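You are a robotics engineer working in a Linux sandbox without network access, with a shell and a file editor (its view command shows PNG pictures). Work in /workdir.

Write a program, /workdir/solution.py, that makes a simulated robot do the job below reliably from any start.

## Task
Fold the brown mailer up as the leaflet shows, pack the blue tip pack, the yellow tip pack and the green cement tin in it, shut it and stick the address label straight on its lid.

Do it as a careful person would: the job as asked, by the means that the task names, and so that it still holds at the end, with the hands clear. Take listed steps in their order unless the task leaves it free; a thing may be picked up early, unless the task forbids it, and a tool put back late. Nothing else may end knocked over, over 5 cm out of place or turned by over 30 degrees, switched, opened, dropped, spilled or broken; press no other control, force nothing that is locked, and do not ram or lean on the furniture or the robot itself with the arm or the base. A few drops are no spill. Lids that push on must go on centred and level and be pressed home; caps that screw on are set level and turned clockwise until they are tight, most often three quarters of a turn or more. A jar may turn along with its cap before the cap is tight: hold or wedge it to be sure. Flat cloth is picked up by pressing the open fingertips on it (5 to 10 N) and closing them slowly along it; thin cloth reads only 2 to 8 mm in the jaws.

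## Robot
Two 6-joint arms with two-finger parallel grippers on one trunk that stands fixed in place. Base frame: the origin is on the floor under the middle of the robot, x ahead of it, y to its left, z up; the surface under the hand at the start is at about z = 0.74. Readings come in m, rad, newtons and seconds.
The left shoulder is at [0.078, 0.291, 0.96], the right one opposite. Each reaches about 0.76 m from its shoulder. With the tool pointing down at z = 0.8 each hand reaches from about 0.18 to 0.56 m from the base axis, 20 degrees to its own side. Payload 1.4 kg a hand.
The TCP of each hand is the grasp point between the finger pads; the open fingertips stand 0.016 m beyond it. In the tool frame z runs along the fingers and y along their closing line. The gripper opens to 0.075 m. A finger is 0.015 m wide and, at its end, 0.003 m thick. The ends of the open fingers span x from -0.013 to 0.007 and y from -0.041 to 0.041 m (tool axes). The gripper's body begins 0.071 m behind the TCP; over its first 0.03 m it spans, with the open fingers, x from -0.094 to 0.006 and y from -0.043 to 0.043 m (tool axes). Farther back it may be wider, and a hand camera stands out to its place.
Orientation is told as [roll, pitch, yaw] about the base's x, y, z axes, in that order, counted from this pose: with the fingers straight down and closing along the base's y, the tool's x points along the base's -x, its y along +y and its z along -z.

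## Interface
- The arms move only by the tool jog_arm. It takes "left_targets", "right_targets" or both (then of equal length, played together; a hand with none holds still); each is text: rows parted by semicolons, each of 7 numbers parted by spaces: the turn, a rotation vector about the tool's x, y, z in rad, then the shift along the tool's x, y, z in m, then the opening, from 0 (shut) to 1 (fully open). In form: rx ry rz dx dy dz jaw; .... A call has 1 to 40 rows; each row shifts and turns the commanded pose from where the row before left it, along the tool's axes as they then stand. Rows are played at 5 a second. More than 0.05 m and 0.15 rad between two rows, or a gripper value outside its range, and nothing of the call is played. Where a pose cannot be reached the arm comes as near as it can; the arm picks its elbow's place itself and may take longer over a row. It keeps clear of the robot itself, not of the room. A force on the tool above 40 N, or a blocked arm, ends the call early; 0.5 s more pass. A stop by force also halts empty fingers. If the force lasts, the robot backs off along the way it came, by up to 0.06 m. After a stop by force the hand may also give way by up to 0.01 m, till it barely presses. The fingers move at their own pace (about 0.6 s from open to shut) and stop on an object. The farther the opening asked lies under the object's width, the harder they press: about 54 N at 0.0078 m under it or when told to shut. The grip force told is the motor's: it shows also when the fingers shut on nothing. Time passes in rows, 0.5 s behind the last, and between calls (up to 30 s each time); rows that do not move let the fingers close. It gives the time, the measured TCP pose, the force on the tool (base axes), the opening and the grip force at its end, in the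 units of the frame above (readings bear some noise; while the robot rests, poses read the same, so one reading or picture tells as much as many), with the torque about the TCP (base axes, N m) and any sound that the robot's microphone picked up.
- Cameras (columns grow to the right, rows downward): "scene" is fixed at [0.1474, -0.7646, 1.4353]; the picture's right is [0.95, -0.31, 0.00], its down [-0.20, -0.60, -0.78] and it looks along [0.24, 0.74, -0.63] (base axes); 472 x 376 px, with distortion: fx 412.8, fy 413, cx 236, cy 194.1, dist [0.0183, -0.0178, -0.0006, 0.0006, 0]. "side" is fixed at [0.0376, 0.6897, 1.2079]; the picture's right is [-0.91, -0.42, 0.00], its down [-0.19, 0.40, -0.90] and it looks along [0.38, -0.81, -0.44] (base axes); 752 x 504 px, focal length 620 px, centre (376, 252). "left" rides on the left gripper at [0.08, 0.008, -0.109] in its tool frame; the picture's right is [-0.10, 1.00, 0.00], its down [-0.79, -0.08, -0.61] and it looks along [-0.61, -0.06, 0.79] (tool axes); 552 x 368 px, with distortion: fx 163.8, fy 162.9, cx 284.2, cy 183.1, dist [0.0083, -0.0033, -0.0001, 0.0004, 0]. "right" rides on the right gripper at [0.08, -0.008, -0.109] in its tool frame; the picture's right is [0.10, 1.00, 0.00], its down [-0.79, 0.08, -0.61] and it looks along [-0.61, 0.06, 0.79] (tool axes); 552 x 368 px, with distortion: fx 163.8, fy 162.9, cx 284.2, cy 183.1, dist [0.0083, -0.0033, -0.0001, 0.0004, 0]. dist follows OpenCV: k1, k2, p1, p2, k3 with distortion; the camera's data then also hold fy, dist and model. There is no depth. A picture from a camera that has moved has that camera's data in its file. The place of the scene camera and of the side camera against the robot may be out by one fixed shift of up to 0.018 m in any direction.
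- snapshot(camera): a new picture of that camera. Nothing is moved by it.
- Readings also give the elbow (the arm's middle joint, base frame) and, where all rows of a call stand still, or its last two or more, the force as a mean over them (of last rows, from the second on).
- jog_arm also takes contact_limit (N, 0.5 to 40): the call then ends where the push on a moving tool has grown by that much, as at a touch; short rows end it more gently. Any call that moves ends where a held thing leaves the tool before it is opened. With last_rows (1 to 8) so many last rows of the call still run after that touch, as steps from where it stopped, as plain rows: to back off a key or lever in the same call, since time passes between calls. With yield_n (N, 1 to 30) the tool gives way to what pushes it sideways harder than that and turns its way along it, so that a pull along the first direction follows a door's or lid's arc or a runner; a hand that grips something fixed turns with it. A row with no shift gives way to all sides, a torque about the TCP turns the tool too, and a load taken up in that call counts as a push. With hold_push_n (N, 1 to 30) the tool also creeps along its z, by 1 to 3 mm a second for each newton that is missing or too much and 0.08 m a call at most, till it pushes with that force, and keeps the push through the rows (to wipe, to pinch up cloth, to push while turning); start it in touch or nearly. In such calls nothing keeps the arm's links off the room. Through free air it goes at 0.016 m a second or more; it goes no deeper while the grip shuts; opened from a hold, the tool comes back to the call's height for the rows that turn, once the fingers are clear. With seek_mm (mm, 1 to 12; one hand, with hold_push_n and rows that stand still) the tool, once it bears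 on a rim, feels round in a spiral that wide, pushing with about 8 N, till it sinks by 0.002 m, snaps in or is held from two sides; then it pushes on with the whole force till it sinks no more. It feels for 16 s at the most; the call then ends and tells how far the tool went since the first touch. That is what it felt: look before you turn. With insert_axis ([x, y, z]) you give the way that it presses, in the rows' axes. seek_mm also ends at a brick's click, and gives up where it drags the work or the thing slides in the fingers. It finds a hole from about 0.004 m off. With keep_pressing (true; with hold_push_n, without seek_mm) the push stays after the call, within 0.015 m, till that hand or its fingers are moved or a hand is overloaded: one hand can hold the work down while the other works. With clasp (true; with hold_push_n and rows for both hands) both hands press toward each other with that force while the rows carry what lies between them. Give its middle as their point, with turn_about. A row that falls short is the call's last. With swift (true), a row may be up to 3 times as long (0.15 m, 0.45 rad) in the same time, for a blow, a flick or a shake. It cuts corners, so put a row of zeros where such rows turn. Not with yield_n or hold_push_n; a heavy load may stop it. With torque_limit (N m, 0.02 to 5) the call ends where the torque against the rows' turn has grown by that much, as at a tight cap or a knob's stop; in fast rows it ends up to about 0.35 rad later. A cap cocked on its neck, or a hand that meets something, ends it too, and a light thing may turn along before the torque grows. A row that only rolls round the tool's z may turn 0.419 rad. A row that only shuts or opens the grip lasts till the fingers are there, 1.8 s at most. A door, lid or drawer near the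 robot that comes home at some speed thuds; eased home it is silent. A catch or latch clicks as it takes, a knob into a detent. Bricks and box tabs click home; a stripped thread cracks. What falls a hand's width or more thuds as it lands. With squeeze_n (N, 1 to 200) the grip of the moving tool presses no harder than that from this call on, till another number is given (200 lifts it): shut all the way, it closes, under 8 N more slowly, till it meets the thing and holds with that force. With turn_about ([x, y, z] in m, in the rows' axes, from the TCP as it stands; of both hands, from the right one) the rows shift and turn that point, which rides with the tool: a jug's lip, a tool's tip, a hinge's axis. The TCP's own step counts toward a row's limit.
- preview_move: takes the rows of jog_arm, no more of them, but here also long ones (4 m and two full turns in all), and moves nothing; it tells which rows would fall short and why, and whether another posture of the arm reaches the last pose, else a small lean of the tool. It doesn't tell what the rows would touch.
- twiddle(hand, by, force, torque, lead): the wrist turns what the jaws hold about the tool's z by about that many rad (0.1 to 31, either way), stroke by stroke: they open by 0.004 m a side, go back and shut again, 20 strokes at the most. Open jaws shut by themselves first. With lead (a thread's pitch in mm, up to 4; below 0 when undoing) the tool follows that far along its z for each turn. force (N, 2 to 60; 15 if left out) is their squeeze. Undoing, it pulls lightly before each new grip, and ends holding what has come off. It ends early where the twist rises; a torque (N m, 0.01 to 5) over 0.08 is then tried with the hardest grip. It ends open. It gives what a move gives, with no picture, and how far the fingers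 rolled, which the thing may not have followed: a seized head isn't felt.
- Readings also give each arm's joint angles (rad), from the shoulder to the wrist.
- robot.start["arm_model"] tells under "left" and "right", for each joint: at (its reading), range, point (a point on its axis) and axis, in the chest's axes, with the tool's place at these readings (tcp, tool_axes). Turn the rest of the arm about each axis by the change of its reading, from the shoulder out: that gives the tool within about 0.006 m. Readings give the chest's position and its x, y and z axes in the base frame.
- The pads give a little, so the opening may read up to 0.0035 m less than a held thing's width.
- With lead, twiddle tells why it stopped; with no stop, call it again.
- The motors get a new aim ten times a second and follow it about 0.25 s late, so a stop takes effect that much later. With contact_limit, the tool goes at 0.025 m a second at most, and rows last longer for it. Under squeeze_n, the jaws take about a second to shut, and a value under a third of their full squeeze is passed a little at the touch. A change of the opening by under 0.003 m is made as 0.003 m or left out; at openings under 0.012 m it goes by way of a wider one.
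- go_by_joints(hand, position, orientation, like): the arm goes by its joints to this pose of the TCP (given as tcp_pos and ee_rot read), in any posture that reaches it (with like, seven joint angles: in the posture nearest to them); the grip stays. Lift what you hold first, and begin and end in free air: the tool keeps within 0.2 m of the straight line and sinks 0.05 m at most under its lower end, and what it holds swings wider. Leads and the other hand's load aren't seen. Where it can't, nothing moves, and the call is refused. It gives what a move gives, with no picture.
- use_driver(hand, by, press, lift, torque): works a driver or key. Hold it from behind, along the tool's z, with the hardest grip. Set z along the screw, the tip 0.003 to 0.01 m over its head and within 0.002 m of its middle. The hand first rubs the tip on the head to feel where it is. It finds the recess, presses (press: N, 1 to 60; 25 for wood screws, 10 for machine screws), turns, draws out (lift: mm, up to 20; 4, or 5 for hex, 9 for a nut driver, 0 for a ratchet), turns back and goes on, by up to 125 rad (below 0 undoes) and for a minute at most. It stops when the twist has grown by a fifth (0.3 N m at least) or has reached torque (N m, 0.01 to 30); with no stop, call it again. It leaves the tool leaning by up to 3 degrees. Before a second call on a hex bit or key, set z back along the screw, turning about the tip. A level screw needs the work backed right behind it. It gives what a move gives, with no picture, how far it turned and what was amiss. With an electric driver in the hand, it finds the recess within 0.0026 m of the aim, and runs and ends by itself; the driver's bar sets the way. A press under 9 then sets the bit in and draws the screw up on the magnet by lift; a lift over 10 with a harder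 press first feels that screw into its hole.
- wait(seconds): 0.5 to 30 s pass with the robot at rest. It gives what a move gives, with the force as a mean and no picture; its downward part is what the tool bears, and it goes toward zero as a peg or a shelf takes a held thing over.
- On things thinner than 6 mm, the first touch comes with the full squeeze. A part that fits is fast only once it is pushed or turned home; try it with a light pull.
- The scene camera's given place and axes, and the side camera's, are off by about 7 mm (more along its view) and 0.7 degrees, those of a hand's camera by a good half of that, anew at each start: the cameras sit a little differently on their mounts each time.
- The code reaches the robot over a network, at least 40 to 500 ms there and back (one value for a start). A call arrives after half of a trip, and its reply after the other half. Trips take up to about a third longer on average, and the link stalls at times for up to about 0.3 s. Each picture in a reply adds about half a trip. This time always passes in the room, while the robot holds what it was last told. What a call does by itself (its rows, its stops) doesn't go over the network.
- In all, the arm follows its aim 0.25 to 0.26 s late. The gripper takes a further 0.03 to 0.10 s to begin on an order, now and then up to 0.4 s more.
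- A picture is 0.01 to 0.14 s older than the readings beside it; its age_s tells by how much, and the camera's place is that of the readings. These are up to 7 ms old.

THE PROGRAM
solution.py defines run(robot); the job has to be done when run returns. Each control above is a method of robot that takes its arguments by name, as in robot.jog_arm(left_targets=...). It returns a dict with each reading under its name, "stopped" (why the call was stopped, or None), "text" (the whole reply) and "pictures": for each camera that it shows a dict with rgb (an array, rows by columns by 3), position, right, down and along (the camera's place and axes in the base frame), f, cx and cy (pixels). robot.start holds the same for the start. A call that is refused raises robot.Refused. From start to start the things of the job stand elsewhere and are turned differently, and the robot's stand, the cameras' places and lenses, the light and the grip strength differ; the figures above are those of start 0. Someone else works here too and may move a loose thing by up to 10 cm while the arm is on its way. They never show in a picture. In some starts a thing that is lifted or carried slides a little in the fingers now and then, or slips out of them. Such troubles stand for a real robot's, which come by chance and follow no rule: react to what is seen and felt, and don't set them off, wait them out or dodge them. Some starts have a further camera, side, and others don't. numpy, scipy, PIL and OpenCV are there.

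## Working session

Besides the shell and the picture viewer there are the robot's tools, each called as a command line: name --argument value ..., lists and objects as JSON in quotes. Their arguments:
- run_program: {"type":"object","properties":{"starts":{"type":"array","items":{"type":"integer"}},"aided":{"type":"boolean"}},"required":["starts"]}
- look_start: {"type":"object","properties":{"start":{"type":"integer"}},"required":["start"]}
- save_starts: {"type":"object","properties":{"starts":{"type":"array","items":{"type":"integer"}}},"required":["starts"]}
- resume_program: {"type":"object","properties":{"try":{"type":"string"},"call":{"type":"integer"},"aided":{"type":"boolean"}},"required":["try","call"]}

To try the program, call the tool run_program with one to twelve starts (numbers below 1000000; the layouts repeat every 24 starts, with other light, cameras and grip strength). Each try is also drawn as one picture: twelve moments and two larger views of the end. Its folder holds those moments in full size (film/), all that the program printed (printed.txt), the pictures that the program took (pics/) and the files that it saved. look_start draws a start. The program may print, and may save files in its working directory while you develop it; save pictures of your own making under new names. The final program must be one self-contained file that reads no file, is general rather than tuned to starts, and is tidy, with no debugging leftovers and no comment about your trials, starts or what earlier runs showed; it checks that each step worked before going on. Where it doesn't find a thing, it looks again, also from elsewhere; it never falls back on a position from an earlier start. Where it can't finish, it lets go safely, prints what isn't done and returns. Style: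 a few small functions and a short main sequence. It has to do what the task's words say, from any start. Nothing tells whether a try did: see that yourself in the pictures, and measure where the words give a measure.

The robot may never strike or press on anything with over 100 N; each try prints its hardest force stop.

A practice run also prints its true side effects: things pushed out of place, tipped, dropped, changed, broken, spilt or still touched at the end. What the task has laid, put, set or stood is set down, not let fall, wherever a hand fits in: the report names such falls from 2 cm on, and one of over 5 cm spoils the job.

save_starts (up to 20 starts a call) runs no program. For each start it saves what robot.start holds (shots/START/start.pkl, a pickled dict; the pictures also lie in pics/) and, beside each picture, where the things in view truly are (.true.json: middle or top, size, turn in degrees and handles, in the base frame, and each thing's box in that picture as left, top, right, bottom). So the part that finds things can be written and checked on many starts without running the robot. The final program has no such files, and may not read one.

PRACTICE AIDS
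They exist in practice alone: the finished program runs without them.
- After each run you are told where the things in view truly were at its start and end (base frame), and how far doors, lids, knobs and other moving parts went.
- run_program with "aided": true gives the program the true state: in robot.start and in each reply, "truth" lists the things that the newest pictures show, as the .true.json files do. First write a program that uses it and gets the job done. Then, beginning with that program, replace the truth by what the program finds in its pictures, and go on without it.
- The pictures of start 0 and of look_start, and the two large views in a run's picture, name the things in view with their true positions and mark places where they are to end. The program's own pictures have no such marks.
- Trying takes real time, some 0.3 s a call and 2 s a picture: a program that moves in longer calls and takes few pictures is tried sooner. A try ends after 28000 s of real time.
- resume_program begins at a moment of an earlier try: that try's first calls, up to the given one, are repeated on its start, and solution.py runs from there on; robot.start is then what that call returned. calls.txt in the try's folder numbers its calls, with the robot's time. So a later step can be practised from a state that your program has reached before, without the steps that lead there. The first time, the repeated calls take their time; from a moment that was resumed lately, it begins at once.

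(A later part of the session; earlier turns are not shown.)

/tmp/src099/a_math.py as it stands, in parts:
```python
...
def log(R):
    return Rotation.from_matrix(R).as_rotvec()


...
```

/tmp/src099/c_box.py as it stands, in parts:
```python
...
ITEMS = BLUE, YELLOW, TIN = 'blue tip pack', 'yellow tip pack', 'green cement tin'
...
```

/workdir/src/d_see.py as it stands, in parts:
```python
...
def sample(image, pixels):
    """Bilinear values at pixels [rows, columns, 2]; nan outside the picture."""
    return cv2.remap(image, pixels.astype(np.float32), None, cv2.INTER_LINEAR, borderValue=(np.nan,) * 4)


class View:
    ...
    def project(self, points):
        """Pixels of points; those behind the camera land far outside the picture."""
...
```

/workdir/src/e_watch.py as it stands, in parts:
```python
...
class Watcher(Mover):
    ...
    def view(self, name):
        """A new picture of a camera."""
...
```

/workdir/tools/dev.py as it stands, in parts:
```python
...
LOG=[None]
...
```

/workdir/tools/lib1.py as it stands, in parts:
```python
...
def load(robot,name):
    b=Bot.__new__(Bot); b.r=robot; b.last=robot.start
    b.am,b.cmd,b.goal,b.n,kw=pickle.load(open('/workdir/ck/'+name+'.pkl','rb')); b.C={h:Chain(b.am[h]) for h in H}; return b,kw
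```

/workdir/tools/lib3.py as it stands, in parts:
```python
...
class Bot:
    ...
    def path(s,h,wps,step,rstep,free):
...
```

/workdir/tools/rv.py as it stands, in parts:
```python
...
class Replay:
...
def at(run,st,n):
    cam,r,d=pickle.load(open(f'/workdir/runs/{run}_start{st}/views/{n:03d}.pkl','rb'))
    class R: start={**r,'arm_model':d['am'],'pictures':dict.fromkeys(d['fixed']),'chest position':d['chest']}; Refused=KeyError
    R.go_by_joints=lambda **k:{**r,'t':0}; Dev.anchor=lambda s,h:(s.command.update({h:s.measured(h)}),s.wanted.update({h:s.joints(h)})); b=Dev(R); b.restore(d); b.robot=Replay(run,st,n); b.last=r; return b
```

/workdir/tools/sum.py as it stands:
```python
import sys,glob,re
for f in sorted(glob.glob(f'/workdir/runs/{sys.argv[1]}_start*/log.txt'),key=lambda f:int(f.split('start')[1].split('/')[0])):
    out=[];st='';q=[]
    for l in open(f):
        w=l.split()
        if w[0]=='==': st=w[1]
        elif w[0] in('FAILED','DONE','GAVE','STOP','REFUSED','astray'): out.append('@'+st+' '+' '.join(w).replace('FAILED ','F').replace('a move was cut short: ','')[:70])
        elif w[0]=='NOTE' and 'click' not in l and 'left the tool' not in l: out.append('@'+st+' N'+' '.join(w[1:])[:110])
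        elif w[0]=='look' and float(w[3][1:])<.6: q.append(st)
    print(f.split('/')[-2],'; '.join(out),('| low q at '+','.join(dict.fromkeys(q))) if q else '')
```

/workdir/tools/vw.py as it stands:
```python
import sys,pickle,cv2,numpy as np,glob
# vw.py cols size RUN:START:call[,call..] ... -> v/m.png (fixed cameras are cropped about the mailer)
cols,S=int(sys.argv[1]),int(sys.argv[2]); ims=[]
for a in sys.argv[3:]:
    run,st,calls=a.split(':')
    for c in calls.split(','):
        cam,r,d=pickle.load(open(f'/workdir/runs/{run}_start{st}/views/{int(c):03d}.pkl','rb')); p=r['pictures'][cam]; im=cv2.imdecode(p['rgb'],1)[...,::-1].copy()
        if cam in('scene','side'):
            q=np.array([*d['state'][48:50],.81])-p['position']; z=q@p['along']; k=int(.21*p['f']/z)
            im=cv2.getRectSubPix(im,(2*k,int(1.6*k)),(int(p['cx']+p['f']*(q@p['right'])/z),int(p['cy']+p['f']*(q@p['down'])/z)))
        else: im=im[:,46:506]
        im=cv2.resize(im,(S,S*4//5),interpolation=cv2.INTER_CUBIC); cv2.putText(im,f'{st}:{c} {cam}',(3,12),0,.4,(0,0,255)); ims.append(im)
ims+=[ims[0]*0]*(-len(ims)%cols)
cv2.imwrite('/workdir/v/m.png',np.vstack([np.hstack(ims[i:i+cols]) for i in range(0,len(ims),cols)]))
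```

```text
truly, at the end (base frame, m): brown mailer middle [0.394, 0.003, 0.741], turned -91.0 degrees; blue tip pack middle [0.395, -0.028, 0.752], turned 179.0 degrees; brown mailer inside top [0.398, 0.003, 0.743], turned -91.0 degrees; yellow tip pack middle [0.551, 0.308, 0.749], turned 47.0 degrees; green cement tin middle [0.645, 0.288, 0.748], turned 135.0 degrees; address label middle [0.391, -0.273, 0.815], turned -78.0 degrees; brown mailer front wall middle [0.337, 0.003, 0.778], turned to 89.1 degrees (shut 90.0, open 0.0); brown mailer left wall top middle [0.395, 0.098, 0.814], turned to 90.6 degrees (shut 90.0, open 0.0); brown mailer left inner wall middle [0.395, 0.094, 0.778], turned to 88.8 degrees (shut 90.0, open 0.0); brown mailer left outer wall middle [0.395, 0.101, 0.778], turned to 89.6 degrees (shut 90.0, open 0.0); brown mailer right wall top middle [0.393, -0.093, 0.814], turned to 91.7 degrees (shut 90.0, open 0.0); brown mailer right inner wall middle [0.393, -0.089, 0.778], turned to 87.7 degrees (shut 90.0, open 0.0); brown mailer right outer wall middle [0.393, -0.096, 0.778], turned to 89.6 degrees (shut 90.0, open 0.0); brown mailer left back ear middle [0.427, 0.097, 0.777], turned to 89.5 degrees (shut 90.0, open 0.0); brown mailer lid middle [0.454, 0.002, 0.869], turned to -1.2 degrees (shut 90.0, open 0.0); brown mailer back wall middle [0.451, 0.002, 0.778], turned to 89.1 degrees (shut 90.0, open 0.0)
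truly, parts that move: brown mailer right front ear turns from 90 (shut) to 0 (open) degrees: -0 at the start, -7.5 to 156.6 on the way, 89.5 at the end; brown mailer right outer wall turns from 90 (shut) to 0 (open) degrees: -0 at the start, -0 to 90.5 on the way, 89.6 at the end; brown mailer right wall top turns from 90 (shut) to 0 (open) degrees: 0 at the start, -1.2 to 93.4 on the way, 91.7 at the end; brown mailer front wall turns from 90 (shut) to 0 (open) degrees: -0 at the start, -0 to 138.2 on the way, 89.1 at the end; brown mailer right inner wall turns from 90 (shut) to 0 (open) degrees: 0 at the start, 0 to 137.8 on the way, 87.7 at the end; brown mailer right back ear turns from 90 (shut) to 0 (open) degrees: 0 at the start, 0 to 171.8 on the way, 89.5 at the end; brown mailer back wall turns from 90 (shut) to 0 (open) degrees: -0 at the start, -0 to 89.1 on the way, 89.1 at the end; brown mailer left front ear turns from 90 (shut) to 0 (open) degrees: -0 at the start, -6.2 to 157 on the way, 89.5 at the end
Trying again, as a move was cut short: out of reach.
Trying again, as the blue tip pack is not in the mailer.
Trying again, as a move was cut short: out of reach.
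Trying again, as a move was cut short: out of reach.
Trying again, as a move was cut short: out of reach.
FAILED at stage 14 a move was cut short: out of reach

start 65: the program ran to its end; ended at 1194 s after 648 calls; force stops 1, the hardest at 40 N; side effects: none; picture: runs/122_start65/film.png
truly, at the start (base frame, m): brown mailer middle [0.451, 0.073, 0.741], turned -114.0 degrees; blue tip pack middle [0.385, 0.319, 0.749], turned -45.0 degrees; brown mailer inside top [0.454, 0.071, 0.743], turned -114.0 degrees; yellow tip pack middle [0.746, 0.346, 0.749], turned 0.0 degrees; green cement tin middle [0.69, 0.236, 0.748], turned -110.0 degrees; address label middle [0.535, -0.327, 0.815], turned -97.0 degrees; brown mailer right front ear middle [0.318, 0.0, 0.741], turned to -0.0 degrees (shut 90.0, open 0.0); brown mailer right wall top middle [0.38, -0.087, 0.741], turned to 0.0 degrees (shut 90.0, open 0.0); brown mailer right inner wall middle [0.364, -0.123, 0.741], turned to 0.0 degrees (shut 90.0, open 0.0); brown mailer right outer wall middle [0.396, -0.051, 0.741], turned to -0.0 degrees (shut 90.0, open 0.0); brown mailer left front ear middle [0.416, 0.22, 0.741], turned to -0.0 degrees (shut 90.0, open 0.0); brown mailer front wall middle [0.366, 0.11, 0.741], turned to -0.0 degrees (shut 90.0, open 0.0); brown mailer left outer wall middle [0.505, 0.196, 0.741], turned to -0.0 degrees (shut 90.0, open 0.0); brown mailer right back ear middle [0.486, -0.074, 0.741], turned to 0.0 degrees (shut 90.0, open 0.0); brown mailer left wall top middle [0.521, 0.233, 0.741], turned to 0.0 degrees (shut 90.0, open 0.0); brown mailer left inner wall middle [0.537, 0.269, 0.741], turned to 0.0 degrees (shut 90.0, open 0.0)
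truly, at the end (base frame, m): address label middle [0.535, -0.327, 0.815], turned -97.0 degrees; brown mailer left wall top middle [0.395, 0.092, 0.814], turned to 90.5 degrees (shut 90.0, open 0.0); brown mailer left outer wall middle [0.395, 0.096, 0.778], turned to 89.6 degrees (shut 90.0, open 0.0); brown mailer left inner wall middle [0.395, 0.089, 0.779], turned to 88.9 degrees (shut 90.0, open 0.0); brown mailer left lid wing middle [0.397, 0.082, 0.785], turned to 94.3 degrees (shut 90.0, open 0.0); brown mailer right wall top middle [0.407, -0.098, 0.814], turned to 92.1 degrees (shut 90.0, open 0.0); brown mailer right outer wall middle [0.407, -0.101, 0.778], turned to 89.6 degrees (shut 90.0, open 0.0); brown mailer right lid wing middle [0.408, -0.089, 0.785], turned to 89.9 degrees (shut 90.0, open 0.0); brown mailer right inner wall middle [0.406, -0.094, 0.778], turned to 87.3 degrees (shut 90.0, open 0.0); brown mailer front wall middle [0.344, -0.006, 0.778], turned to 89.3 degrees (shut 90.0, open 0.0); white dye bottle middle [0.435, -0.53, 0.782], turned -90.0 degrees; brown mailer lid middle [0.401, -0.003, 0.812], turned to 91.4 degrees (shut 90.0, open 0.0); label feeder middle [0.561, -0.33, 0.777], turned -97.0 degrees; brown mailer back wall middle [0.456, 0.001, 0.778], turned to 91.0 degrees (shut 90.0, open 0.0); dauber brush middle [0.545, -0.53, 0.778], turned 90.0 degrees; brown polish tin middle [0.435, -0.62, 0.757], turned 90.0 degrees
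truly, parts that move: brown mailer right front ear turns from 90 (shut) to 0 (open) degrees: -0 at the start, -5.7 to 156.3 on the way, 89.5 at the end; brown mailer right wall top turns from 90 (shut) to 0 (open) degrees: 0 at the start, -3.5 to 94.2 on the way, 92.1 at the end; brown mailer right inner wall turns from 90 (shut) to 0 (open) degrees: 0 at the start, 0 to 139.1 on the way, 87.3 at the end; brown mailer right outer wall turns from 90 (shut) to 0 (open) degrees: -0 at the start, -0 to 90.4 on the way, 89.6 at the end; brown mailer left front ear turns from 90 (shut) to 0 (open) degrees: -0 at the start, -4.8 to 156.2 on the way, 89.5 at the end; brown mailer front wall turns from 90 (shut) to 0 (open) degrees: -0 at the start, -0 to 137.6 on the way, 89.3 at the end; brown mailer left outer wall turns from 90 (shut) to 0 (open) degrees: -0 at the start, -0 to 90.4 on the way, 89.6 at the end; brown mailer right back ear turns from 90 (shut) to 0 (open) degrees: 0 at the start, 0 to 172 on the way, 89.5 at the end
Trying again, as a move was cut short: stopped in row 13 (left hand): the force on the tool passed its limit at 40 N (the readings are from after the stop); the commanded pose is now the measured one.
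Trying again, as the yellow tip pack has moved.
Trying again, as a move was cut short: stopped in row 23 (right hand): the arm was blocked; the commanded pose is now the measured one.
Trying again, as the lid has not stayed shut.
Trying again, as a move was cut short: out of reach.
FAILED at stage 18 a move was cut short: out of reach
```

```bash
cd /workdir; cat src/i_pack.py; python3 tools/sum.py 122
```

```text
# ---------------------------------------------------------------- packing

def filling(name):
    """Spheres that fill an item, about its middle."""
    size = np.array(SIZES[name])
    return np.array([(*np.array([i, j, 0]) * (size / 2 - .009), .011) for i, j in product(np.linspace(-1, 1, 4), (-1, 0, 1))])


class Packer(Folder):
    def grips(self, name):
        """Ways to take an item off the table that fit the hand into the mailer too: the grip and its tilt."""
        centre, yaw = self.place_of(name)
        for heading, tilt in product(range(0, 360, 20) if name == TIN else (yaw - 90, yaw + 90), (22, 26, 30, 34, 38)):
            offset = np.interp(tilt, [20, 40], [-.022, .012]) * (name != TIN)
            yield Aim(centre * [1, 1, 0] + turn(Z, heading) @ V * offset + .007 * Z, leaning(tilt, heading), OPEN), tilt

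    def best_grip(self, name):
        """The index of the best of the grips, or None if there is no room for any."""
        options = [(abs(tilt - 30) / 100, [aim, aim.by(Z * .06)]) for aim, tilt in self.grips(name)]
        with suppress(Failed):
            best = self.rank('left', options, [{}], [name])[0]
            return best.index if best.grade > .3 else None

    def fetch(self, name):
        """Slides an item to where the hand can grip it, beside the mailer."""
        item, beside = self.things[name], laid_at([self.state[POSE]], np.linspace([-.13, -.08, 0], [-.13, .08, 0], 9))
        for goal in self.refuges(name, beside, np.array([.39, self.state[POSE][1] + .22, TABLE]), True)[:40]:
            self.things[name] = item.moved(*goal[:2], 0)
            choice, self.things[name] = self.best_grip(name), item
            if choice is not None:
                return self.shift(name, goal, True)
        raise Failed(f'there is no room to fetch the {name}')

    def pick_up(self, name):
        """Takes an item off the table; if it is out of reach, it is slid closer first."""
        self.locate(name)
        for _ in range(3):
            if self.best_grip(name) is None:
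                self.fetch(name)
        choice = self.best_grip(name)
        if choice is None:
            raise Failed(f'there is no room to grip the {name}')
        self.approach('left', list(self.grips(name))[choice][0].by(Z * .05), look=False)
        yaw = self.things[name].yaw
        self.sight('left', name)
        self.things[name] = self.things[name]._replace(yaw=yaw + (self.things[name].yaw - yaw + 90) % 180 - 90)
        (grip, self.tilt), width = list(self.grips(name))[choice], SIZES[name][1]
        self.move(left=[grip.by(Z * .04), grip.by(Z * .01), grip] + [grip.but(jaw=width - .012)] * 4, step=.012, squeeze=12)
        self.grasped('left', width - .005, width + .003)
        (centre, yaw), load = self.place_of(name), filling(name)
        load[:, :3] = (load[:, :3] @ turn(Z, yaw).T + centre - grip.tcp) @ grip.R
        self.arms['left'].load, self.loads['left'] = load, Load(self.goal['left'], width - .005, width + .003)
        del self.things[name]
        self.move(left=self.aim('left').by(Z * .04))

    def pack(self, name, u, floor):
        """Takes an item off the table and sets it down in the mailer."""
        if not self.carries('left'):
            if self.attempt and self.inside(name):
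                return
            self.settle()
            self.park('right')
            self.pick_up(name)
        width = SIZES[name][1]
        down = Aim([u, np.interp(self.tilt, [20, 40], [-.019, .015]), floor + .007], leaning(self.tilt), width - .012)
        above = down.but(p=[*down.p[:2], .105])
        self.approach('left', above.but(p=[-.2, down.p[1] - .03, .105]))
        self.grasped('left', width - .005, width + .003)
        self.move(left=[above.by(-V * .012), above.but(p=[*down.p[:2], .088])], step=.03)
        self.look('left')
        self.move(left=[down.by(Z * .006), down.but(force=-2 * Z)], step=.008)
        self.trace('down', 'left')
        self.unload('left')
        free = down.but(jaw=width + .007)
        self.move(left=[down, free, free, above.but(jaw=free.jaw)], step=.015)
        if not self.inside(name):
            raise Failed(f'the {name} is not in the mailer')

    def inside(self, name):
        """Looks into the mailer from above, and tells whether an item's colour shows there."""
        self.watch('left', np.array([0, -.005, .02]), Z)
        view, (R, t) = self.view('left'), self.pose
        mouth = np.linspace(-.085, .085, 120)[:, None, None] * U + np.linspace(-.052, .052, 74)[:, None] * V + Z * .02
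        area = (sample(view.strength(name), view.project(mouth @ R.T + t)) > {BLUE: .04, YELLOW: .45, TIN: .1}[name]).mean()
        self.trace('inside', name, area)
        return area > .03

    def pack_all(self):
        """Two items go side by side on the floor, the third on top of them."""
        along, waiting = self.pose[0][:, 0], list(ITEMS)
        self.home = self.state[POSE] - along * self.state[POSE][1] / along[1]
        for u, floor in (.034, CARD), (-.034, CARD), (0, .021):
            waiting.sort(key=lambda name: (self.best_grip(name) is None, self.things[name].centre[0]))
            self.persist(partial(self.pack, waiting.pop(0), u, floor), tries=5)
122_start54 @14 F399 the blue tip pack is not in the mailer; @14 F424 the blue tip pack is not to be seen; @14 F448 the blue tip pack is not to be seen; @14 F472 the blue tip pack is not to be seen; @14 F496 the blue tip pack is not to be seen; @14 GAVE UP 
122_start55 @16 N453 stopped in row 13 (left hand): the force on the tool passed its limit at 40 N (the readings are from after; @16 F455 stopped in row 13 (left hand): the force on the tool passed its l; @16 N474 stopped in row 13 (left hand): the force on the tool passed its limit at 40 N (the readings are from after; @16 F476 stopped in row 13 (left hand): the force on the tool passed its l; @16 F515 there is no room to grip the blue tip pack; @16 astray 531 l [-262 339 66] d[1 -4 3] F[0 0 -1] w21.3 | [405 -6 741] -8; @16 N537 stopped in row 13 (left hand): the force on the tool passed its limit at 40 N (the readings are from after; @16 F539 stopped in row 13 (left hand): the force on the tool passed its l; @16 N558 stopped in row 13 (left hand): the force on the tool passed its limit at 40 N (the readings are from after; @16 F560 stopped in row 13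 (left hand): the force on the tool passed its l; @16 GAVE UP 
122_start56 @7 astray 203 l [-159 87 56] d[2 0 -2] F[0 0 -1] w45.0; @14 F450 the mailer has moved; @14 F470 the blue tip pack is not in the mailer; @14 F505 the blue tip pack is not to be seen; @14 F529 the blue tip pack is not to be seen; @14 F553 the blue tip pack is not to be seen; @14 GAVE UP 
122_start57 @3 astray 66 l [-128 7 49] d[0 -2 -4] F[-1 -1 2] w30.6; @8 astray 194 r [159 87 30] d[1 0 0] F[0 -1 1] w45.0; @9 astray 231 r [112 83 79] d[0 -2 -1] F[0 0 1] w30.0; @12 astray 314 r [97 57 97] d[1 -3 0] F[0 0 1] w30.0 | [409 -44 741] -91 t; @14 F429 the blue tip pack is not in the mailer; @14 F454 the blue tip pack is not to be seen; @14 F478 the blue tip pack is not to be seen; @14 F502 the blue tip pack is not to be seen; @14 F526 the blue tip pack is not to be seen; @14 GAVE UP 
122_start58 @8 astray 206 r [162 87 52] d[2 0 -4] F[-1 0 1] w45.0; @14 F409 the blue tip pack is not in the mailer; @14 N425 left hand out of reach, approached as far as the arm can: row 12 (row 12: the arm would meet the robot's b; @14 F427 out of reach; @14 N443 left hand out of reach, approached as far as the arm can: row 12 (row 12: the arm would meet the robot's b; @14 F445 out of reach; @14 N461 left hand out of reach, approached as far as the arm can: row 12 (row 12: the arm would meet the robot's b; @14 F463 out of reach; @14 N479 left hand out of reach, approached as far as the arm can: row 12 (row 12: the arm would meet the robot's b; @14 F481 out of reach; @14 GAVE UP 
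122_start59 @12 astray 296 l [-99 90 77] d[-2 0 -2] F[0 -1 1] w30.0 | [410 -11 741] -9; @14 F426 the blue tip pack is not in the mailer; @14 N442 left hand out of reach, approached as far as the arm can: row 11 (row 11: the arm would meet the robot's b; @14 F444 out of reach; @14 N460 left hand out of reach, approached as far as the arm can: row 8 (row 8: the arm would meet the robot's bod; @14 F462 out of reach; @14 N478 left hand out of reach, approached as far as the arm can: row 11 (row 11: the arm would meet the robot's b; @14 F480 out of reach; @14 N496 left hand out of reach, approached as far as the arm can: row 11 (row 11: the arm would meet the robot's b; @14 F498 out of reach; @14 GAVE UP 
122_start60 @4 N88 stopped in row 2 (right hand): the arm was blocked (hand on something outside); the commanded pose is now t; @4 F90 stopped in row 2 (right hand): the arm was blocked (hand on someth; @8 astray 212 r [159 85 27] d[1 -2 -3] F[0 -1 2] w45.0; @18 astray 507 r [105 -33 138] d[1 -2 -4] F[-1 0 1] w29.9 | [406 -22 741] ; @18 F562 the lid has not stayed shut; @18 F572 the left hand cannot reach; @18 F580 the left hand cannot reach; @18 F588 the left hand cannot reach; @18 GAVE UP 
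122_start61 @12 astray 316 l [-96 92 75] d[-2 1 -3] F[0 -1 2] w30.2 | [404 -12 742] -8; @14 F427 the blue tip pack is not in the mailer; @14 F446 the blue tip pack is not to be seen; @14 F465 the blue tip pack is not to be seen; @14 F484 the blue tip pack is not to be seen; @14 F503 the blue tip pack is not to be seen; @14 GAVE UP 
122_start62 @12 astray 320 l [-89 89 81] d[2 -2 2] F[0 0 0] w30.0 | [398 29 742] -89 t; @16 N468 stopped in row 12 (left hand): the force on the tool passed its limit at 40 N (the readings are from after; @16 F470 stopped in row 12 (left hand): the force on the tool passed its l; @16 N489 stopped in row 12 (left hand): the force on the tool passed its limit at 40 N (the readings are from after; @16 F491 stopped in row 12 (left hand): the force on the tool passed its l; @16 N518 stopped in row 12 (left hand): the force on the tool passed its limit at 40 N (the readings are from after; @16 F520 stopped in row 12 (left hand): the force on the tool passed its l; @16 F559 there is no room to grip the green cement tin; @16 N594 stopped in row 11 (left hand): the force on the tool passed its limit at 40 N (the readings are from after; @16 F596 stopped in row 11 (left hand): the force on the tool passed its l; @16 GAVE UP 
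122_start63 @8 astray 185 r [160 84 30] d[2 -3 0] F[0 0 1] w45.1; @14 F412 the blue tip pack is not in the mailer; @14 F437 the blue tip pack is not to be seen; @14 F461 the blue tip pack is not to be seen; @14 F485 the blue tip pack is not to be seen; @14 F509 the blue tip pack is not to be seen; @14 GAVE UP 
122_start64 @10 astray 269 r [3 0 51] d[3 0 3] F[0 0 0] w30.2; @12 N344 left hand out of reach, approached as far as the arm can: row 16 (row 16: the arm would meet the robot's b; @12 F346 out of reach; @14 astray 440 l [-199 -30 100] d[1 2 -5] F[0 -2 4] w49.3 | [394 3 741] -9; @14 F452 the blue tip pack is not in the mailer; @14 N468 left hand out of reach, approached as far as the arm can: row 11 (row 11: the arm would meet the robot's b; @14 F470 out of reach; @14 N486 left hand out of reach, approached as far as the arm can: row 10 (row 10: the arm would meet the robot's b; @14 F488 out of reach; @14 N504 left hand out of reach, approached as far as the arm can: row 10 (row 10: the arm would meet the robot's b; @14 F506 out of reach; @14 N522 left hand out of reach, approached as far as the arm can: row 10 (row 10: the arm would meet the robot's b; @14 F524 out of reach; @14 GAVE UP 
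122_start65 @7 astray 157 l [-157 83 30] d[1 -4 0] F[0 -1 1] w45.3; @15 astray 444 l [-1 -5 21] d[-1 0 1] F[0 -1 0] w75.0 | [396 -5 741] -88 t; @16 N455 stopped in row 13 (left hand): the force on the tool passed its limit at 40 N (the readings are from after; @16 F457 stopped in row 13 (left hand): the force on the tool passed its l; @16 F483 the yellow tip pack has moved; @18 N571 stopped in row 23 (right hand): the arm was blocked; the commanded pose is now the measured one; @18 F573 stopped in row 23 (right hand): the arm was blocked; the commande; @18 astray 575 r [84 -19 193] d[1 -1 -2] F[-1 2 -1] w25.3 | [407 -3 741] -; @18 F622 the lid has not stayed shut; @18 N633 left hand out of reach, approached as far as the arm can: row 18 (row 18: the arm would meet the robot's b; @18 F635 out of reach; @18 N646 left hand out of reach, approached as far as the arm can: row 19 (row 19: the arm would meet the robot's b; @18 F648 out of reach; @18 GAVE UP 
```

```bash
cd /workdir && cat src/e_watch.py
```

```text
# ---------------------------------------------------------------- keeping track

SLOTS = {'left': slice(0, 18), 'right': slice(18, 36), 'scene': slice(36, 42), 'side': slice(42, 48)}
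POSE, BENDS = slice(48, 51), slice(51, 67)
ARM_DOUBT = np.r_[rad([.35, .35, .4, 2.5, 1.3, 1.2]), .01, .003, .003, rad([.1, .3, .1]), [.004] * 3, rad([.3] * 3)]
ARM_BIAS = np.eye(18)[10] * rad(-.85)
CAMERA_DOUBT = np.r_[[.015] * 3, rad([.8] * 3)]


def placed(x, y, yaw):
    return turn(Z, yaw), np.array([x, y, TABLE])


def separation(a, b):
    return norm((a - b) * [1, 1, rad(.17)], axis=-1)


class Watcher(Mover):
    """Keeps one estimate, with its covariance, of the errors of arms and cameras and of the mailer's place and creases."""

    def __init__(self, robot):
        super().__init__(robot)
        self.state, self.things, self.locked, self.depth = np.zeros(BENDS.stop), {}, {}, .69
        self.arms = {hand: Arm(robot.start['arm_model'][hand], np.array(robot.start['chest position']), self.state[SLOTS[hand]])
                     for hand in HANDS}
        self.fixed = [name for name in ('scene', 'side') if name in robot.start['pictures']]
        self.forget()
        self.resume(*HANDS)

    def forget(self):
        """Sets the estimate back to a flat blank somewhere in front of the robot."""
        self.angles = dict.fromkeys(CREASES, 0.)
        self.state[:] = np.r_[ARM_BIAS, ARM_BIAS, np.zeros(12), .4, 0, -90, np.zeros(len(CREASES))]
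        self.cov = np.diag(np.r_[ARM_DOUBT, ARM_DOUBT, CAMERA_DOUBT, CAMERA_DOUBT, .02, .02, 4, np.ones(len(CREASES))] ** 2)

    @property
    def pose(self):
        return placed(*self.state[POSE])

    def blocks(self):
        """What the hands must keep off: the things found, and all that stands behind the work and beyond the feeder."""
        if LABEL not in self.things:
            return {'unknown': Block(np.array([.6, 0, TABLE]), 0, (.9, 2, .17))}
        label = self.things[LABEL]
        return {**self.things, 'feeder': feeder_under(label), 'leaflet': Block(np.array([self.depth + .2, -.4, TABLE]), 0, (.4, 1.3, .7)),
                'tools': Block(np.array([.6, label.centre[1] - .55, TABLE]), 0, (.9, .8, .18))}

    def view(self, name):
        """A new picture of a camera."""
        picture, rider = self.robot.snapshot(camera=name)['pictures'][name], ()
        if name in HANDS:
            force, spot = self.pose[0] @ self.felt(name).force, self.goal[name].spot
            rider = self.arms[name], self.joints(name), self.arms[name].effort(self.joints(name), force, spot) * self.goal[name].force.any()
        view = View(name, picture, self.state[SLOTS[name]], *rider)
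        view.mask(*map(np.concatenate, zip(*(self.arms[h].balls(self.joints(h), self.width(h)) for h in HANDS))))
        return view

    def rows(self, view, solid):
        """The rim points of a view, and how they move across the rim with the state and with the camera's jitter."""
        panels, points, out = view.rim(solid)
        pixels, normals, pulls = view.across(points, out)
        by_state, by_jitter = np.zeros((len(points), len(self.state))), -np.c_[pulls, np.cross(points - view.position, pulls)]
        by_state[:, SLOTS[view.name]] = by_jitter @ view.errors
        by_state[:, POSE] = np.c_[pulls[:, :2], rad(np.cross(points - self.pose[1], pulls)[:, 2])]
        by_state[:, BENDS] = solid.leverage(panels, points, pulls)
        return pixels, normals, norm(pulls, axis=1), by_state, by_jitter

    def refine(self, views, reaches=(2, 1, .5, .2, 0)):
        """Draws the estimate to the card's edges in the pictures. Gives the share of the edges that it has met."""
        self.state[BENDS] = [self.angles[name] for name in CREASES]
        prior, n = self.state.copy(), len(self.state)
        information = block_diag(np.linalg.inv(self.cov), *(np.diag(view.wobble ** -2) for view in views))
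        for view in views:
            view.errors = view.sensitivity()
        for reach in reaches:
            solid, parts = Solid(self.pose, self.angles), []
            for k, view in enumerate(views):
                pixels, normals, zoom, by_state, by_jitter = self.rows(view, solid)
                if len(pixels):
                    noise = np.hypot(.35, .0005 * zoom)
                    window = np.clip(reach * np.sqrt(dot(by_state @ self.cov, by_state)), 1.5 + 2 * noise, 30)
                    parts.append((np.c_[by_state, np.kron(np.eye(len(views))[k], by_jitter)], view.card_edges(pixels, normals, window),
                                  np.minimum(zoom / 1000, 1) / 3 / np.maximum(noise, window / 8) ** 2, np.maximum(noise, window / 4), noise))
            if not parts:
                return 0
            J, gaps, weights, scales, noise = map(np.concatenate, zip(*parts))
            met = np.isfinite(gaps)
            step, known, left = robust_fit(J[met], gaps[met], weights[met], scales[met], information,
                                           np.r_[prior - self.state, -np.ravel([view.jitter for view in views])])
            self.state += step[:n]
            self.angles.update(zip(CREASES, self.state[BENDS]))
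            for view, change in zip(views, step[n:].reshape(-1, 6)):
                view.jitter += change
                view.locate()
        self.cov = np.linalg.inv(known)[:n, :n]
        self.trace('count', len(gaps))
        return (abs(left) < 2.5 * noise[met]).sum() / max(len(gaps), 30)

    def unsettle(self, shift, spin, **bends):
        """Forgets the creases' old doubts, and allows for a slide of the mailer."""
        self.cov[BENDS], self.cov[:, BENDS] = 0, 0
        self.angles.update(self.locked)
        bends.update(dict.fromkeys(self.locked, .3))
        self.cov[BENDS, BENDS] = np.diag([bends.get(name, np.clip(abs(self.angles[name]) / 4, .7, 2.5)) ** 2 for name in CREASES])
        self.cov[POSE, POSE] += np.diag([shift, shift, spin]) ** 2

    def overlap(self, views, place=None, **angles):
        solid = Solid(self.pose if place is None else placed(*place), {**self.angles, **angles})
        return sum(view.overlap(solid) for view in views)

    def sight_fingers(self, views):
        """Places a hand's camera against its own open fingers, as these pictures show them."""
        view = views[0]
        tcp, T = view.arm.true(view.q)[:2]
        H = np.zeros((3, len(self.state)))
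        H[:, SLOTS[view.name]][:, 12:] = -np.c_[np.eye(3), np.cross(np.eye(3), (tcp - view.position) @ T).T]
        gain = self.cov @ H.T @ np.linalg.inv(H @ self.cov @ H.T + np.eye(3) * .0006 ** 2)
        self.state += gain @ np.median([view.finger_shift() for view in views], 0)
        self.cov -= gain @ H @ self.cov
        for view in views:
            view.locate()

    def scan(self, views, spans):
        """Sets each of some creases to the angle within its span that suits the pictures best."""
        for name, span in spans.items():
            marks, expected = steps(*span, 5), self.angles[name]
            scores = [self.overlap(views, **{name: a}) - 2 * np.sqrt(abs(a - expected)) for a in (expected, *marks)]
            self.angles[name] = (expected, *marks)[np.argmax(scores)]

    def search(self, views, spins=(-20, 0, 20)):
        """Finds the mailer anew, around the place where it was thought to be."""
        seeds = self.state[POSE] + list(product((-.07, 0, .07), (-.07, 0, .07), spins))
        seeds = sorted(seeds, key=partial(self.overlap, views))[-3:]
        place = max((climb(partial(self.overlap, views), seed, [.03, .03, 10], 4) for seed in seeds), key=lambda found: found[1])[0]
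        self.state[POSE] = place
        self.unsettle(.006, 2)

    def look(self, *names, spans=None):
        """Brings the estimate up to date with new pictures; if they do not fit, with all fixed cameras and then by a search.
        Gives how far the mailer was from its expected place."""
        prior, found = deepcopy((self.state, self.cov, self.angles)), []
        for effort in range(3):
            self.state[:], self.cov, self.angles = deepcopy(prior)
            if effort < 2:
                views = [self.view(name) for name in dict.fromkeys([*names, *self.fixed * effort])]
            else:
                self.search(views)
            self.scan(views, spans or {})
            self.unsettle(.004, 1.5, **dict.fromkeys(spans or {}, 5))
            found.append((self.refine(views), deepcopy((self.state, self.cov, self.angles))))
            if found[-1][0] > .65:
                break
        met, estimate = max(found, key=lambda fit: fit[0])
        self.state[:], self.cov, self.angles = estimate if met > .4 else prior
        if met < .7:
            self.state[:POSE.start], self.cov = prior[0][:POSE.start], prior[1]
        self.trace('look', views, met)
        if met <= .4:
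            raise Failed('the mailer is not to be made out')
        return separation(self.state[POSE], prior[0][POSE])

    def spot(self, name, views, within=1.):
        """A thing's rough place, from the pictures laid out on a level plane through it; None if it does not show.
        The smaller within is, the more closely it has to be at its last known place."""
        thing, cell = Block(Z * (TABLE + (FEEDER[2] if name == LABEL else SIZES[name][2] * .7)), 0, (*SIZES[name][:2], 1)), .003
        xs, ys = np.arange(.1, .9, cell), np.arange(*(-.65, -.05) if name == LABEL else (-.25, .6), cell)
        ground = xs[:, None, None] * U + ys[:, None] * V + thing.centre
        layers = np.array([sample(view.strength(name), view.project(ground)) for view in views])
        seen = np.isfinite(layers).sum(0)
        plan = np.nansum(layers, 0) / np.maximum(seen, 1)
        plan = np.where(seen > 0, plan, np.median(plan[seen > 0]) if seen.any() else 0).astype(np.float32)
        patch = np.arange(-35, 36)[:, None, None] * cell * U + np.arange(-35, 36)[:, None] * cell * V + thing.centre
        found, odds = [], 0
        if name in self.things:
            away = norm((ground - self.things[name].centre)[..., :2], axis=-1)
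            odds = .08 * np.exp(-(away / .015) ** 2) - .25 * (away / within) ** 2
        for yaw in range(-140, -39, 5) if name == LABEL else [0] if name == TIN else range(0, 180, 10):
            gap = thing._replace(yaw=yaw).gaps(patch)
            rim, rest = abs(gap + .002) < .005, ((gap > .012) & (gap < .022)) | ((gap < -.014) & (name != TIN))
            if name == LABEL:
                rim, rest = gap < 0, (gap > .003) & (feeder_under(thing._replace(yaw=yaw)).gaps(patch - Z * .03) < 0)
            scores = cv2.filter2D(plan, -1, (rim / rim.sum() - rest / rest.sum()).astype(np.float32)) + odds
            i, j = np.unravel_index(scores.argmax(), scores.shape)
            found.append((scores[i, j], xs[i], ys[j], yaw))
        score, *place = max(found)
        self.trace('spot', name, score)
        return place if score > (.35 if name == LABEL else .15) else None

    def find(self, name, views, near=None):
        """Finds a thing in the pictures; a view from near by has the last word on its place."""
        place = self.spot(name, views, .15 if name == LABEL else 1)
        if place is None:
            raise Failed(f'the {name} is not to be seen')
        thing = Block(Z * (TABLE + (FEEDER[2] if name == LABEL else SIZES[name][2] / 2)), 0, SIZES[name])
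        for width, chosen in (.005, views), (.0025, views), (.0015, [near] if near else views):
            place = matched(name, chosen, lambda p: [thing.moved(*p).corners()], place, [1, 1, 1000 * (name != TIN)], width)[0]
        self.things[name] = thing.moved(*place)
        self.trace('found', name)
```

```bash
cd /workdir && grep -h "inside" runs/122_start*/log.txt | awk '{printf "%s %s %.3f; ", $2,$3,$NF}'; echo; grep -n -A22 "def strength" src/d_see.py; cat tools/rv.py; python3 tools/vw.py 3 420 122:54:399 122:56:470 122:57:429 122:58:409 122:59:426 122:61:427
```

```text
blue tip 0.011; blue tip 0.016; blue tip 0.011; blue tip 0.010; blue tip 0.007; yellow tip 0.090; green cement 0.083; blue tip 0.000; blue tip 0.000; blue tip 0.000; blue tip 0.000; blue tip 0.014; blue tip 0.012; blue tip 0.015; blue tip 0.013; blue tip 0.026; blue tip 0.026; blue tip 0.020; blue tip 0.023; blue tip 0.023; blue tip 0.007; blue tip 0.003; blue tip 0.004; blue tip 0.009; blue tip 0.002; blue tip 0.010; blue tip 0.006; blue tip 0.006; blue tip 0.013; blue tip 0.010; blue tip 0.037; green cement 0.061; yellow tip 0.105; blue tip 0.000; blue tip 0.001; blue tip 0.001; blue tip 0.000; blue tip 0.001; blue tip 0.045; yellow tip 0.072; green cement 0.000; green cement 0.000; green cement 0.000; green cement 0.001; blue tip 0.008; blue tip 0.010; blue tip 0.013; blue tip 0.007; blue tip 0.004; blue tip 0.025; blue tip 0.028; blue tip 0.021; blue tip 0.017; blue tip 0.023; blue tip 0.047; green cement 0.092; yellow tip 0.000; yellow tip 0.000; yellow tip 0.089; 
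177:    def strength(self, name):
178-        """How much each pixel looks like the rim of a thing."""
179-        r, g, b = np.moveaxis(self.rgb / (3 * self.grey[..., None] + 30), -1, 0)
180-        if name == LABEL:
181-            return np.log(self.rgb[..., 2] + 10) * self.open
182-        hue = {'blue': b - (r + g) / 2 - .03, 'yellow': np.minimum(2 * g - r - b, r - b) - .025, 'green': g - np.maximum(r, b) - .02}
183-        return np.clip(hue[name.split()[0]] / .12, 0, 1) * self.open
184-
185-    def contrast(self, image, corners, width):
186-        """How much stronger an image is just inside the outline of a convex body than just outside it."""
187-        pixels = self.project(corners)
188-        if pixels.min() < -2000:
189-            return 0
190-        hull = cv2.convexHull(pixels.astype(np.float32))[:, 0]
191-        sides = np.roll(hull, -1, 0) - hull
192-        along = hull + sides * np.linspace(.05, .95, 12)[:, None, None]
193-        normals = unit(sides[:, ::-1] * [1, -1]) * max(width * self.f / norm(corners[0] - self.position), .8)
194-        return np.nansum((sample(image, along - normals) - sample(image, along + normals)) * norm(sides, axis=1))
195-
196-    def finger_shift(self):
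197-        """How far the open fingers show from where the camera's mount puts them, in tool axes."""
198-        tcp, T = self.arm.true(self.q)[:2]
199-        ends = np.concatenate([np.stack([FINGER_RIM[:-1], FINGER_RIM[1:]], 1), np.stack([FINGER_RIM[1:], FINGER_RIM[:-1]], 1) * [1, -1, 1]])
import sys,pickle,glob,json,time,os,io
for f in sorted(glob.glob('/workdir/src/[a-z]_*.py'))+['/workdir/tools/dev.py']: exec(compile(open(f).read(),f,'exec'))
src=open('/workdir/tools/load.py').read(); exec(src[src.index('def draw'):])
LOG[0]=sys.stdout
class Replay:
    Refused=KeyError
    def __init__(s,run,st,n): s.dir=f'/workdir/runs/{run}_start{st}/views/'; s.n=n-1; s.truth=s.old={}
    def snapshot(s,camera):
        while True:
            s.n+=1; cam,r,d=pickle.load(open(s.dir+'%03d.pkl'%s.n,'rb'))
            if cam==camera: break
        p=r['pictures'][cam]; s.truth.update({t['name']:t for t in r.get('truth',[])}); return {'pictures':{cam:{**p,'rgb':cv2.imdecode(p['rgb'],1)}}}
def at(run,st,n):
    cam,r,d=pickle.load(open(f'/workdir/runs/{run}_start{st}/views/{n:03d}.pkl','rb'))
    class R: start={**r,'arm_model':d['am'],'pictures':dict.fromkeys(d['fixed']),'chest position':d['chest']}; Refused=KeyError
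    R.go_by_joints=lambda **k:{**r,'t':0}; Dev.anchor=lambda s,h:(s.command.update({h:s.measured(h)}),s.wanted.update({h:s.joints(h)})); b=Dev(R); b.restore(d); b.robot=Replay(run,st,n); b.last=r; return b
```

View /workdir/v/m.png

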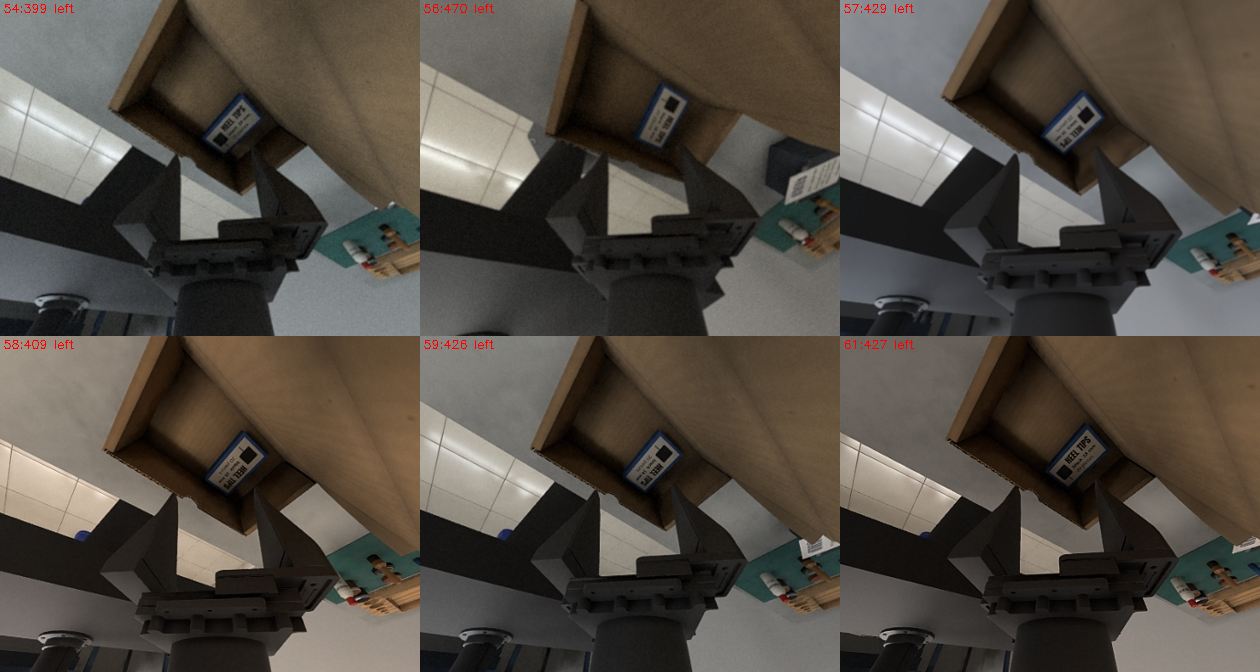

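```bash
cd /workdir && sed -n 1,75p src/d_see.py | grep -n -A32 "^class View" | cut -c1-170; cat > /tmp/t.py <<'E'
exec(open('/workdir/tools/rv.py').read())
import re
LOG[0]=open('/dev/null','w')
for run in ('122',):
  for d in sorted(glob.glob(f'/workdir/runs/{run}_start*')):
    st=int(d.split('start')[1]); L=open(d+'/log.txt').read().split('\n'); got=[]; seen=set()
    calls=sorted(int(os.path.basename(f)[:-4]) for f in glob.glob(d+'/views/*.pkl'))
    last=0
    for i,l in enumerate(L):
        w=l.split()
        if not w: continue
        if w[0] in('look','down','FAILED','NOTE','anchor'): last=int(w[1])
        if w[0]=='==': last=int(w[-3])
        if w[0]=='inside':
            for n in calls:
                if n>last:
                    cam=pickle.load(open(d+'/views/%03d.pkl'%n,'rb'))[0]
                    if cam=='left': break
            key=(w[1],L[i-2].split()[0]=='down' or L[i-3].split()[0]=='down')
            if key in seen: continue
            seen.add(key)
            b=at(run,st,n); v=b.view('left'); R,t=b.pose
            mouth=np.linspace(-.085,.085,120)[:,None,None]*U+np.linspace(-.052,.052,74)[:,None]*V+Z*.02
            px=v.project(mouth@R.T+t)
            lg=np.log(v.rgb+8)
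            c=np.stack([sample(lg[...,k]*v.open,px) for k in range(3)],-1).reshape(-1,3); c=c[np.isfinite(c).all(1)]
            rim=(np.abs(mouth[...,0])>.075).reshape(-1)
            a=c[:,2]-c[:,0]; g=c[:,1]-c[:,0]
            a0,g0=np.percentile(a,30),np.percentile(g,30)
            T=b.robot.truth; ins=''.join(k[0] for k in ITEMS if k in T and abs(T[k]['centre'][0]-t[0])<.06 and abs(T[k]['centre'][1]-t[1])<.1)
            print(st,n,w[1],'in:',ins.ljust(3),'a0 %.2f g0 %.2f'%(a0,g0),'blue',*['%.3f'%(((a-a0)>x)&(c[:,2]-c[:,1]>g0*0+(a0-g0)+y)).mean() for x,y in((.8,.4),(1,.5))],'green',*['%.3f'%(((g-g0)>x)&((a-a0)<(g-g0)+.15)).mean() for x in (.4,.55)],'yel',*['%.3f'%(((a-g)-(a0-g0)<-x)).mean() for x in (.25,.4)], 'old %.3f'%float(w[-1]))
E
python3 /tmp/t.py
```

```text
71:class View:
72-    """A picture and its camera. error is the part of the estimate that places the camera."""
73-
74-    def __init__(self, name, picture, error, arm=None, q=None, effort=0):
75-        self.name, self.error, self.arm, self.q, self.effort = name, error, arm, q, effort
54 399 blue in: b   a0 -0.46 g0 -0.20 blue 0.003 0.001 green 0.000 0.000 yel 0.006 0.000 old 0.011
54 411 blue in: b   a0 -0.46 g0 -0.20 blue 0.011 0.006 green 0.000 0.000 yel 0.007 0.000 old 0.016
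55 411 yellow in: y   a0 -0.53 g0 -0.21 blue 0.000 0.000 green 0.000 0.000 yel 0.106 0.074 old 0.090
55 430 green in: yg  a0 -0.51 g0 -0.20 blue 0.000 0.000 green 0.077 0.054 yel 0.108 0.069 old 0.083
55 467 blue in: yg  a0 -0.53 g0 -0.20 blue 0.000 0.000 green 0.063 0.048 yel 0.112 0.070 old 0.000
56 470 blue in: b   a0 -0.54 g0 -0.23 blue 0.006 0.001 green 0.000 0.000 yel 0.001 0.000 old 0.014
56 482 blue in: b   a0 -0.54 g0 -0.22 blue 0.003 0.001 green 0.000 0.000 yel 0.003 0.000 old 0.012
57 429 blue in: b   a0 -0.45 g0 -0.20 blue 0.017 0.013 green 0.000 0.000 yel 0.000 0.000 old 0.026
57 441 blue in: b   a0 -0.45 g0 -0.19 blue 0.016 0.013 green 0.000 0.000 yel 0.000 0.000 old 0.026
58 409 blue in: b   a0 -0.53 g0 -0.22 blue 0.003 0.003 green 0.000 0.000 yel 0.003 0.000 old 0.007
58 421 blue in: b   a0 -0.53 g0 -0.23 blue 0.000 0.000 green 0.000 0.000 yel 0.002 0.000 old 0.003
59 426 blue in: b   a0 -0.49 g0 -0.21 blue 0.005 0.004 green 0.000 0.000 yel 0.001 0.000 old 0.010
59 438 blue in: b   a0 -0.49 g0 -0.21 blue 0.000 0.000 green 0.000 0.000 yel 0.000 0.000 old 0.006
60 440 blue in: b   a0 -0.51 g0 -0.21 blue 0.026 0.022 green 0.000 0.000 yel 0.007 0.000 old 0.037
60 463 green in: bg  a0 -0.48 g0 -0.20 blue 0.028 0.016 green 0.063 0.030 yel 0.006 0.000 old 0.061
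60 482 yellow in: byg a0 -0.54 g0 -0.20 blue 0.000 0.000 green 0.014 0.004 yel 0.117 0.084 old 0.105
61 427 blue in: b   a0 -0.53 g0 -0.23 blue 0.000 0.000 green 0.000 0.000 yel 0.001 0.000 old 0.000
61 439 blue in: b   a0 -0.52 g0 -0.23 blue 0.000 0.000 green 0.000 0.000 yel 0.000 0.000 old 0.001
62 442 blue in: b   a0 -0.46 g0 -0.20 blue 0.033 0.018 green 0.000 0.000 yel 0.003 0.000 old 0.045
62 461 yellow in: by  a0 -0.46 g0 -0.19 blue 0.026 0.011 green 0.000 0.000 yel 0.094 0.063 old 0.072
62 482 green in: by  a0 -0.46 g0 -0.19 blue 0.029 0.009 green 0.000 0.000 yel 0.095 0.067 old 0.000
63 412 blue in: b   a0 -0.50 g0 -0.22 blue 0.005 0.002 green 0.000 0.000 yel 0.000 0.000 old 0.008
63 424 blue in: b   a0 -0.50 g0 -0.22 blue 0.001 0.001 green 0.000 0.000 yel 0.000 0.000 old 0.010
64 452 blue in: b   a0 -0.49 g0 -0.21 blue 0.015 0.009 green 0.000 0.000 yel 0.003 0.000 old 0.025
64 464 blue in: b   a0 -0.48 g0 -0.21 blue 0.018 0.013 green 0.000 0.000 yel 0.003 0.000 old 0.028
65 425 blue in: b   a0 -0.45 g0 -0.19 blue 0.036 0.029 green 0.000 0.000 yel 0.002 0.000 old 0.047
65 448 green in: bg  a0 -0.45 g0 -0.19 blue 0.029 0.026 green 0.087 0.046 yel 0.000 0.000 old 0.092
65 469 yellow in: bg  a0 -0.44 g0 -0.19 blue 0.032 0.027 green 0.092 0.050 yel 0.001 0.000 old 0.000
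65 514 yellow in: byg a0 -0.48 g0 -0.19 blue 0.001 0.000 green 0.041 0.017 yel 0.098 0.071 old 0.089
```

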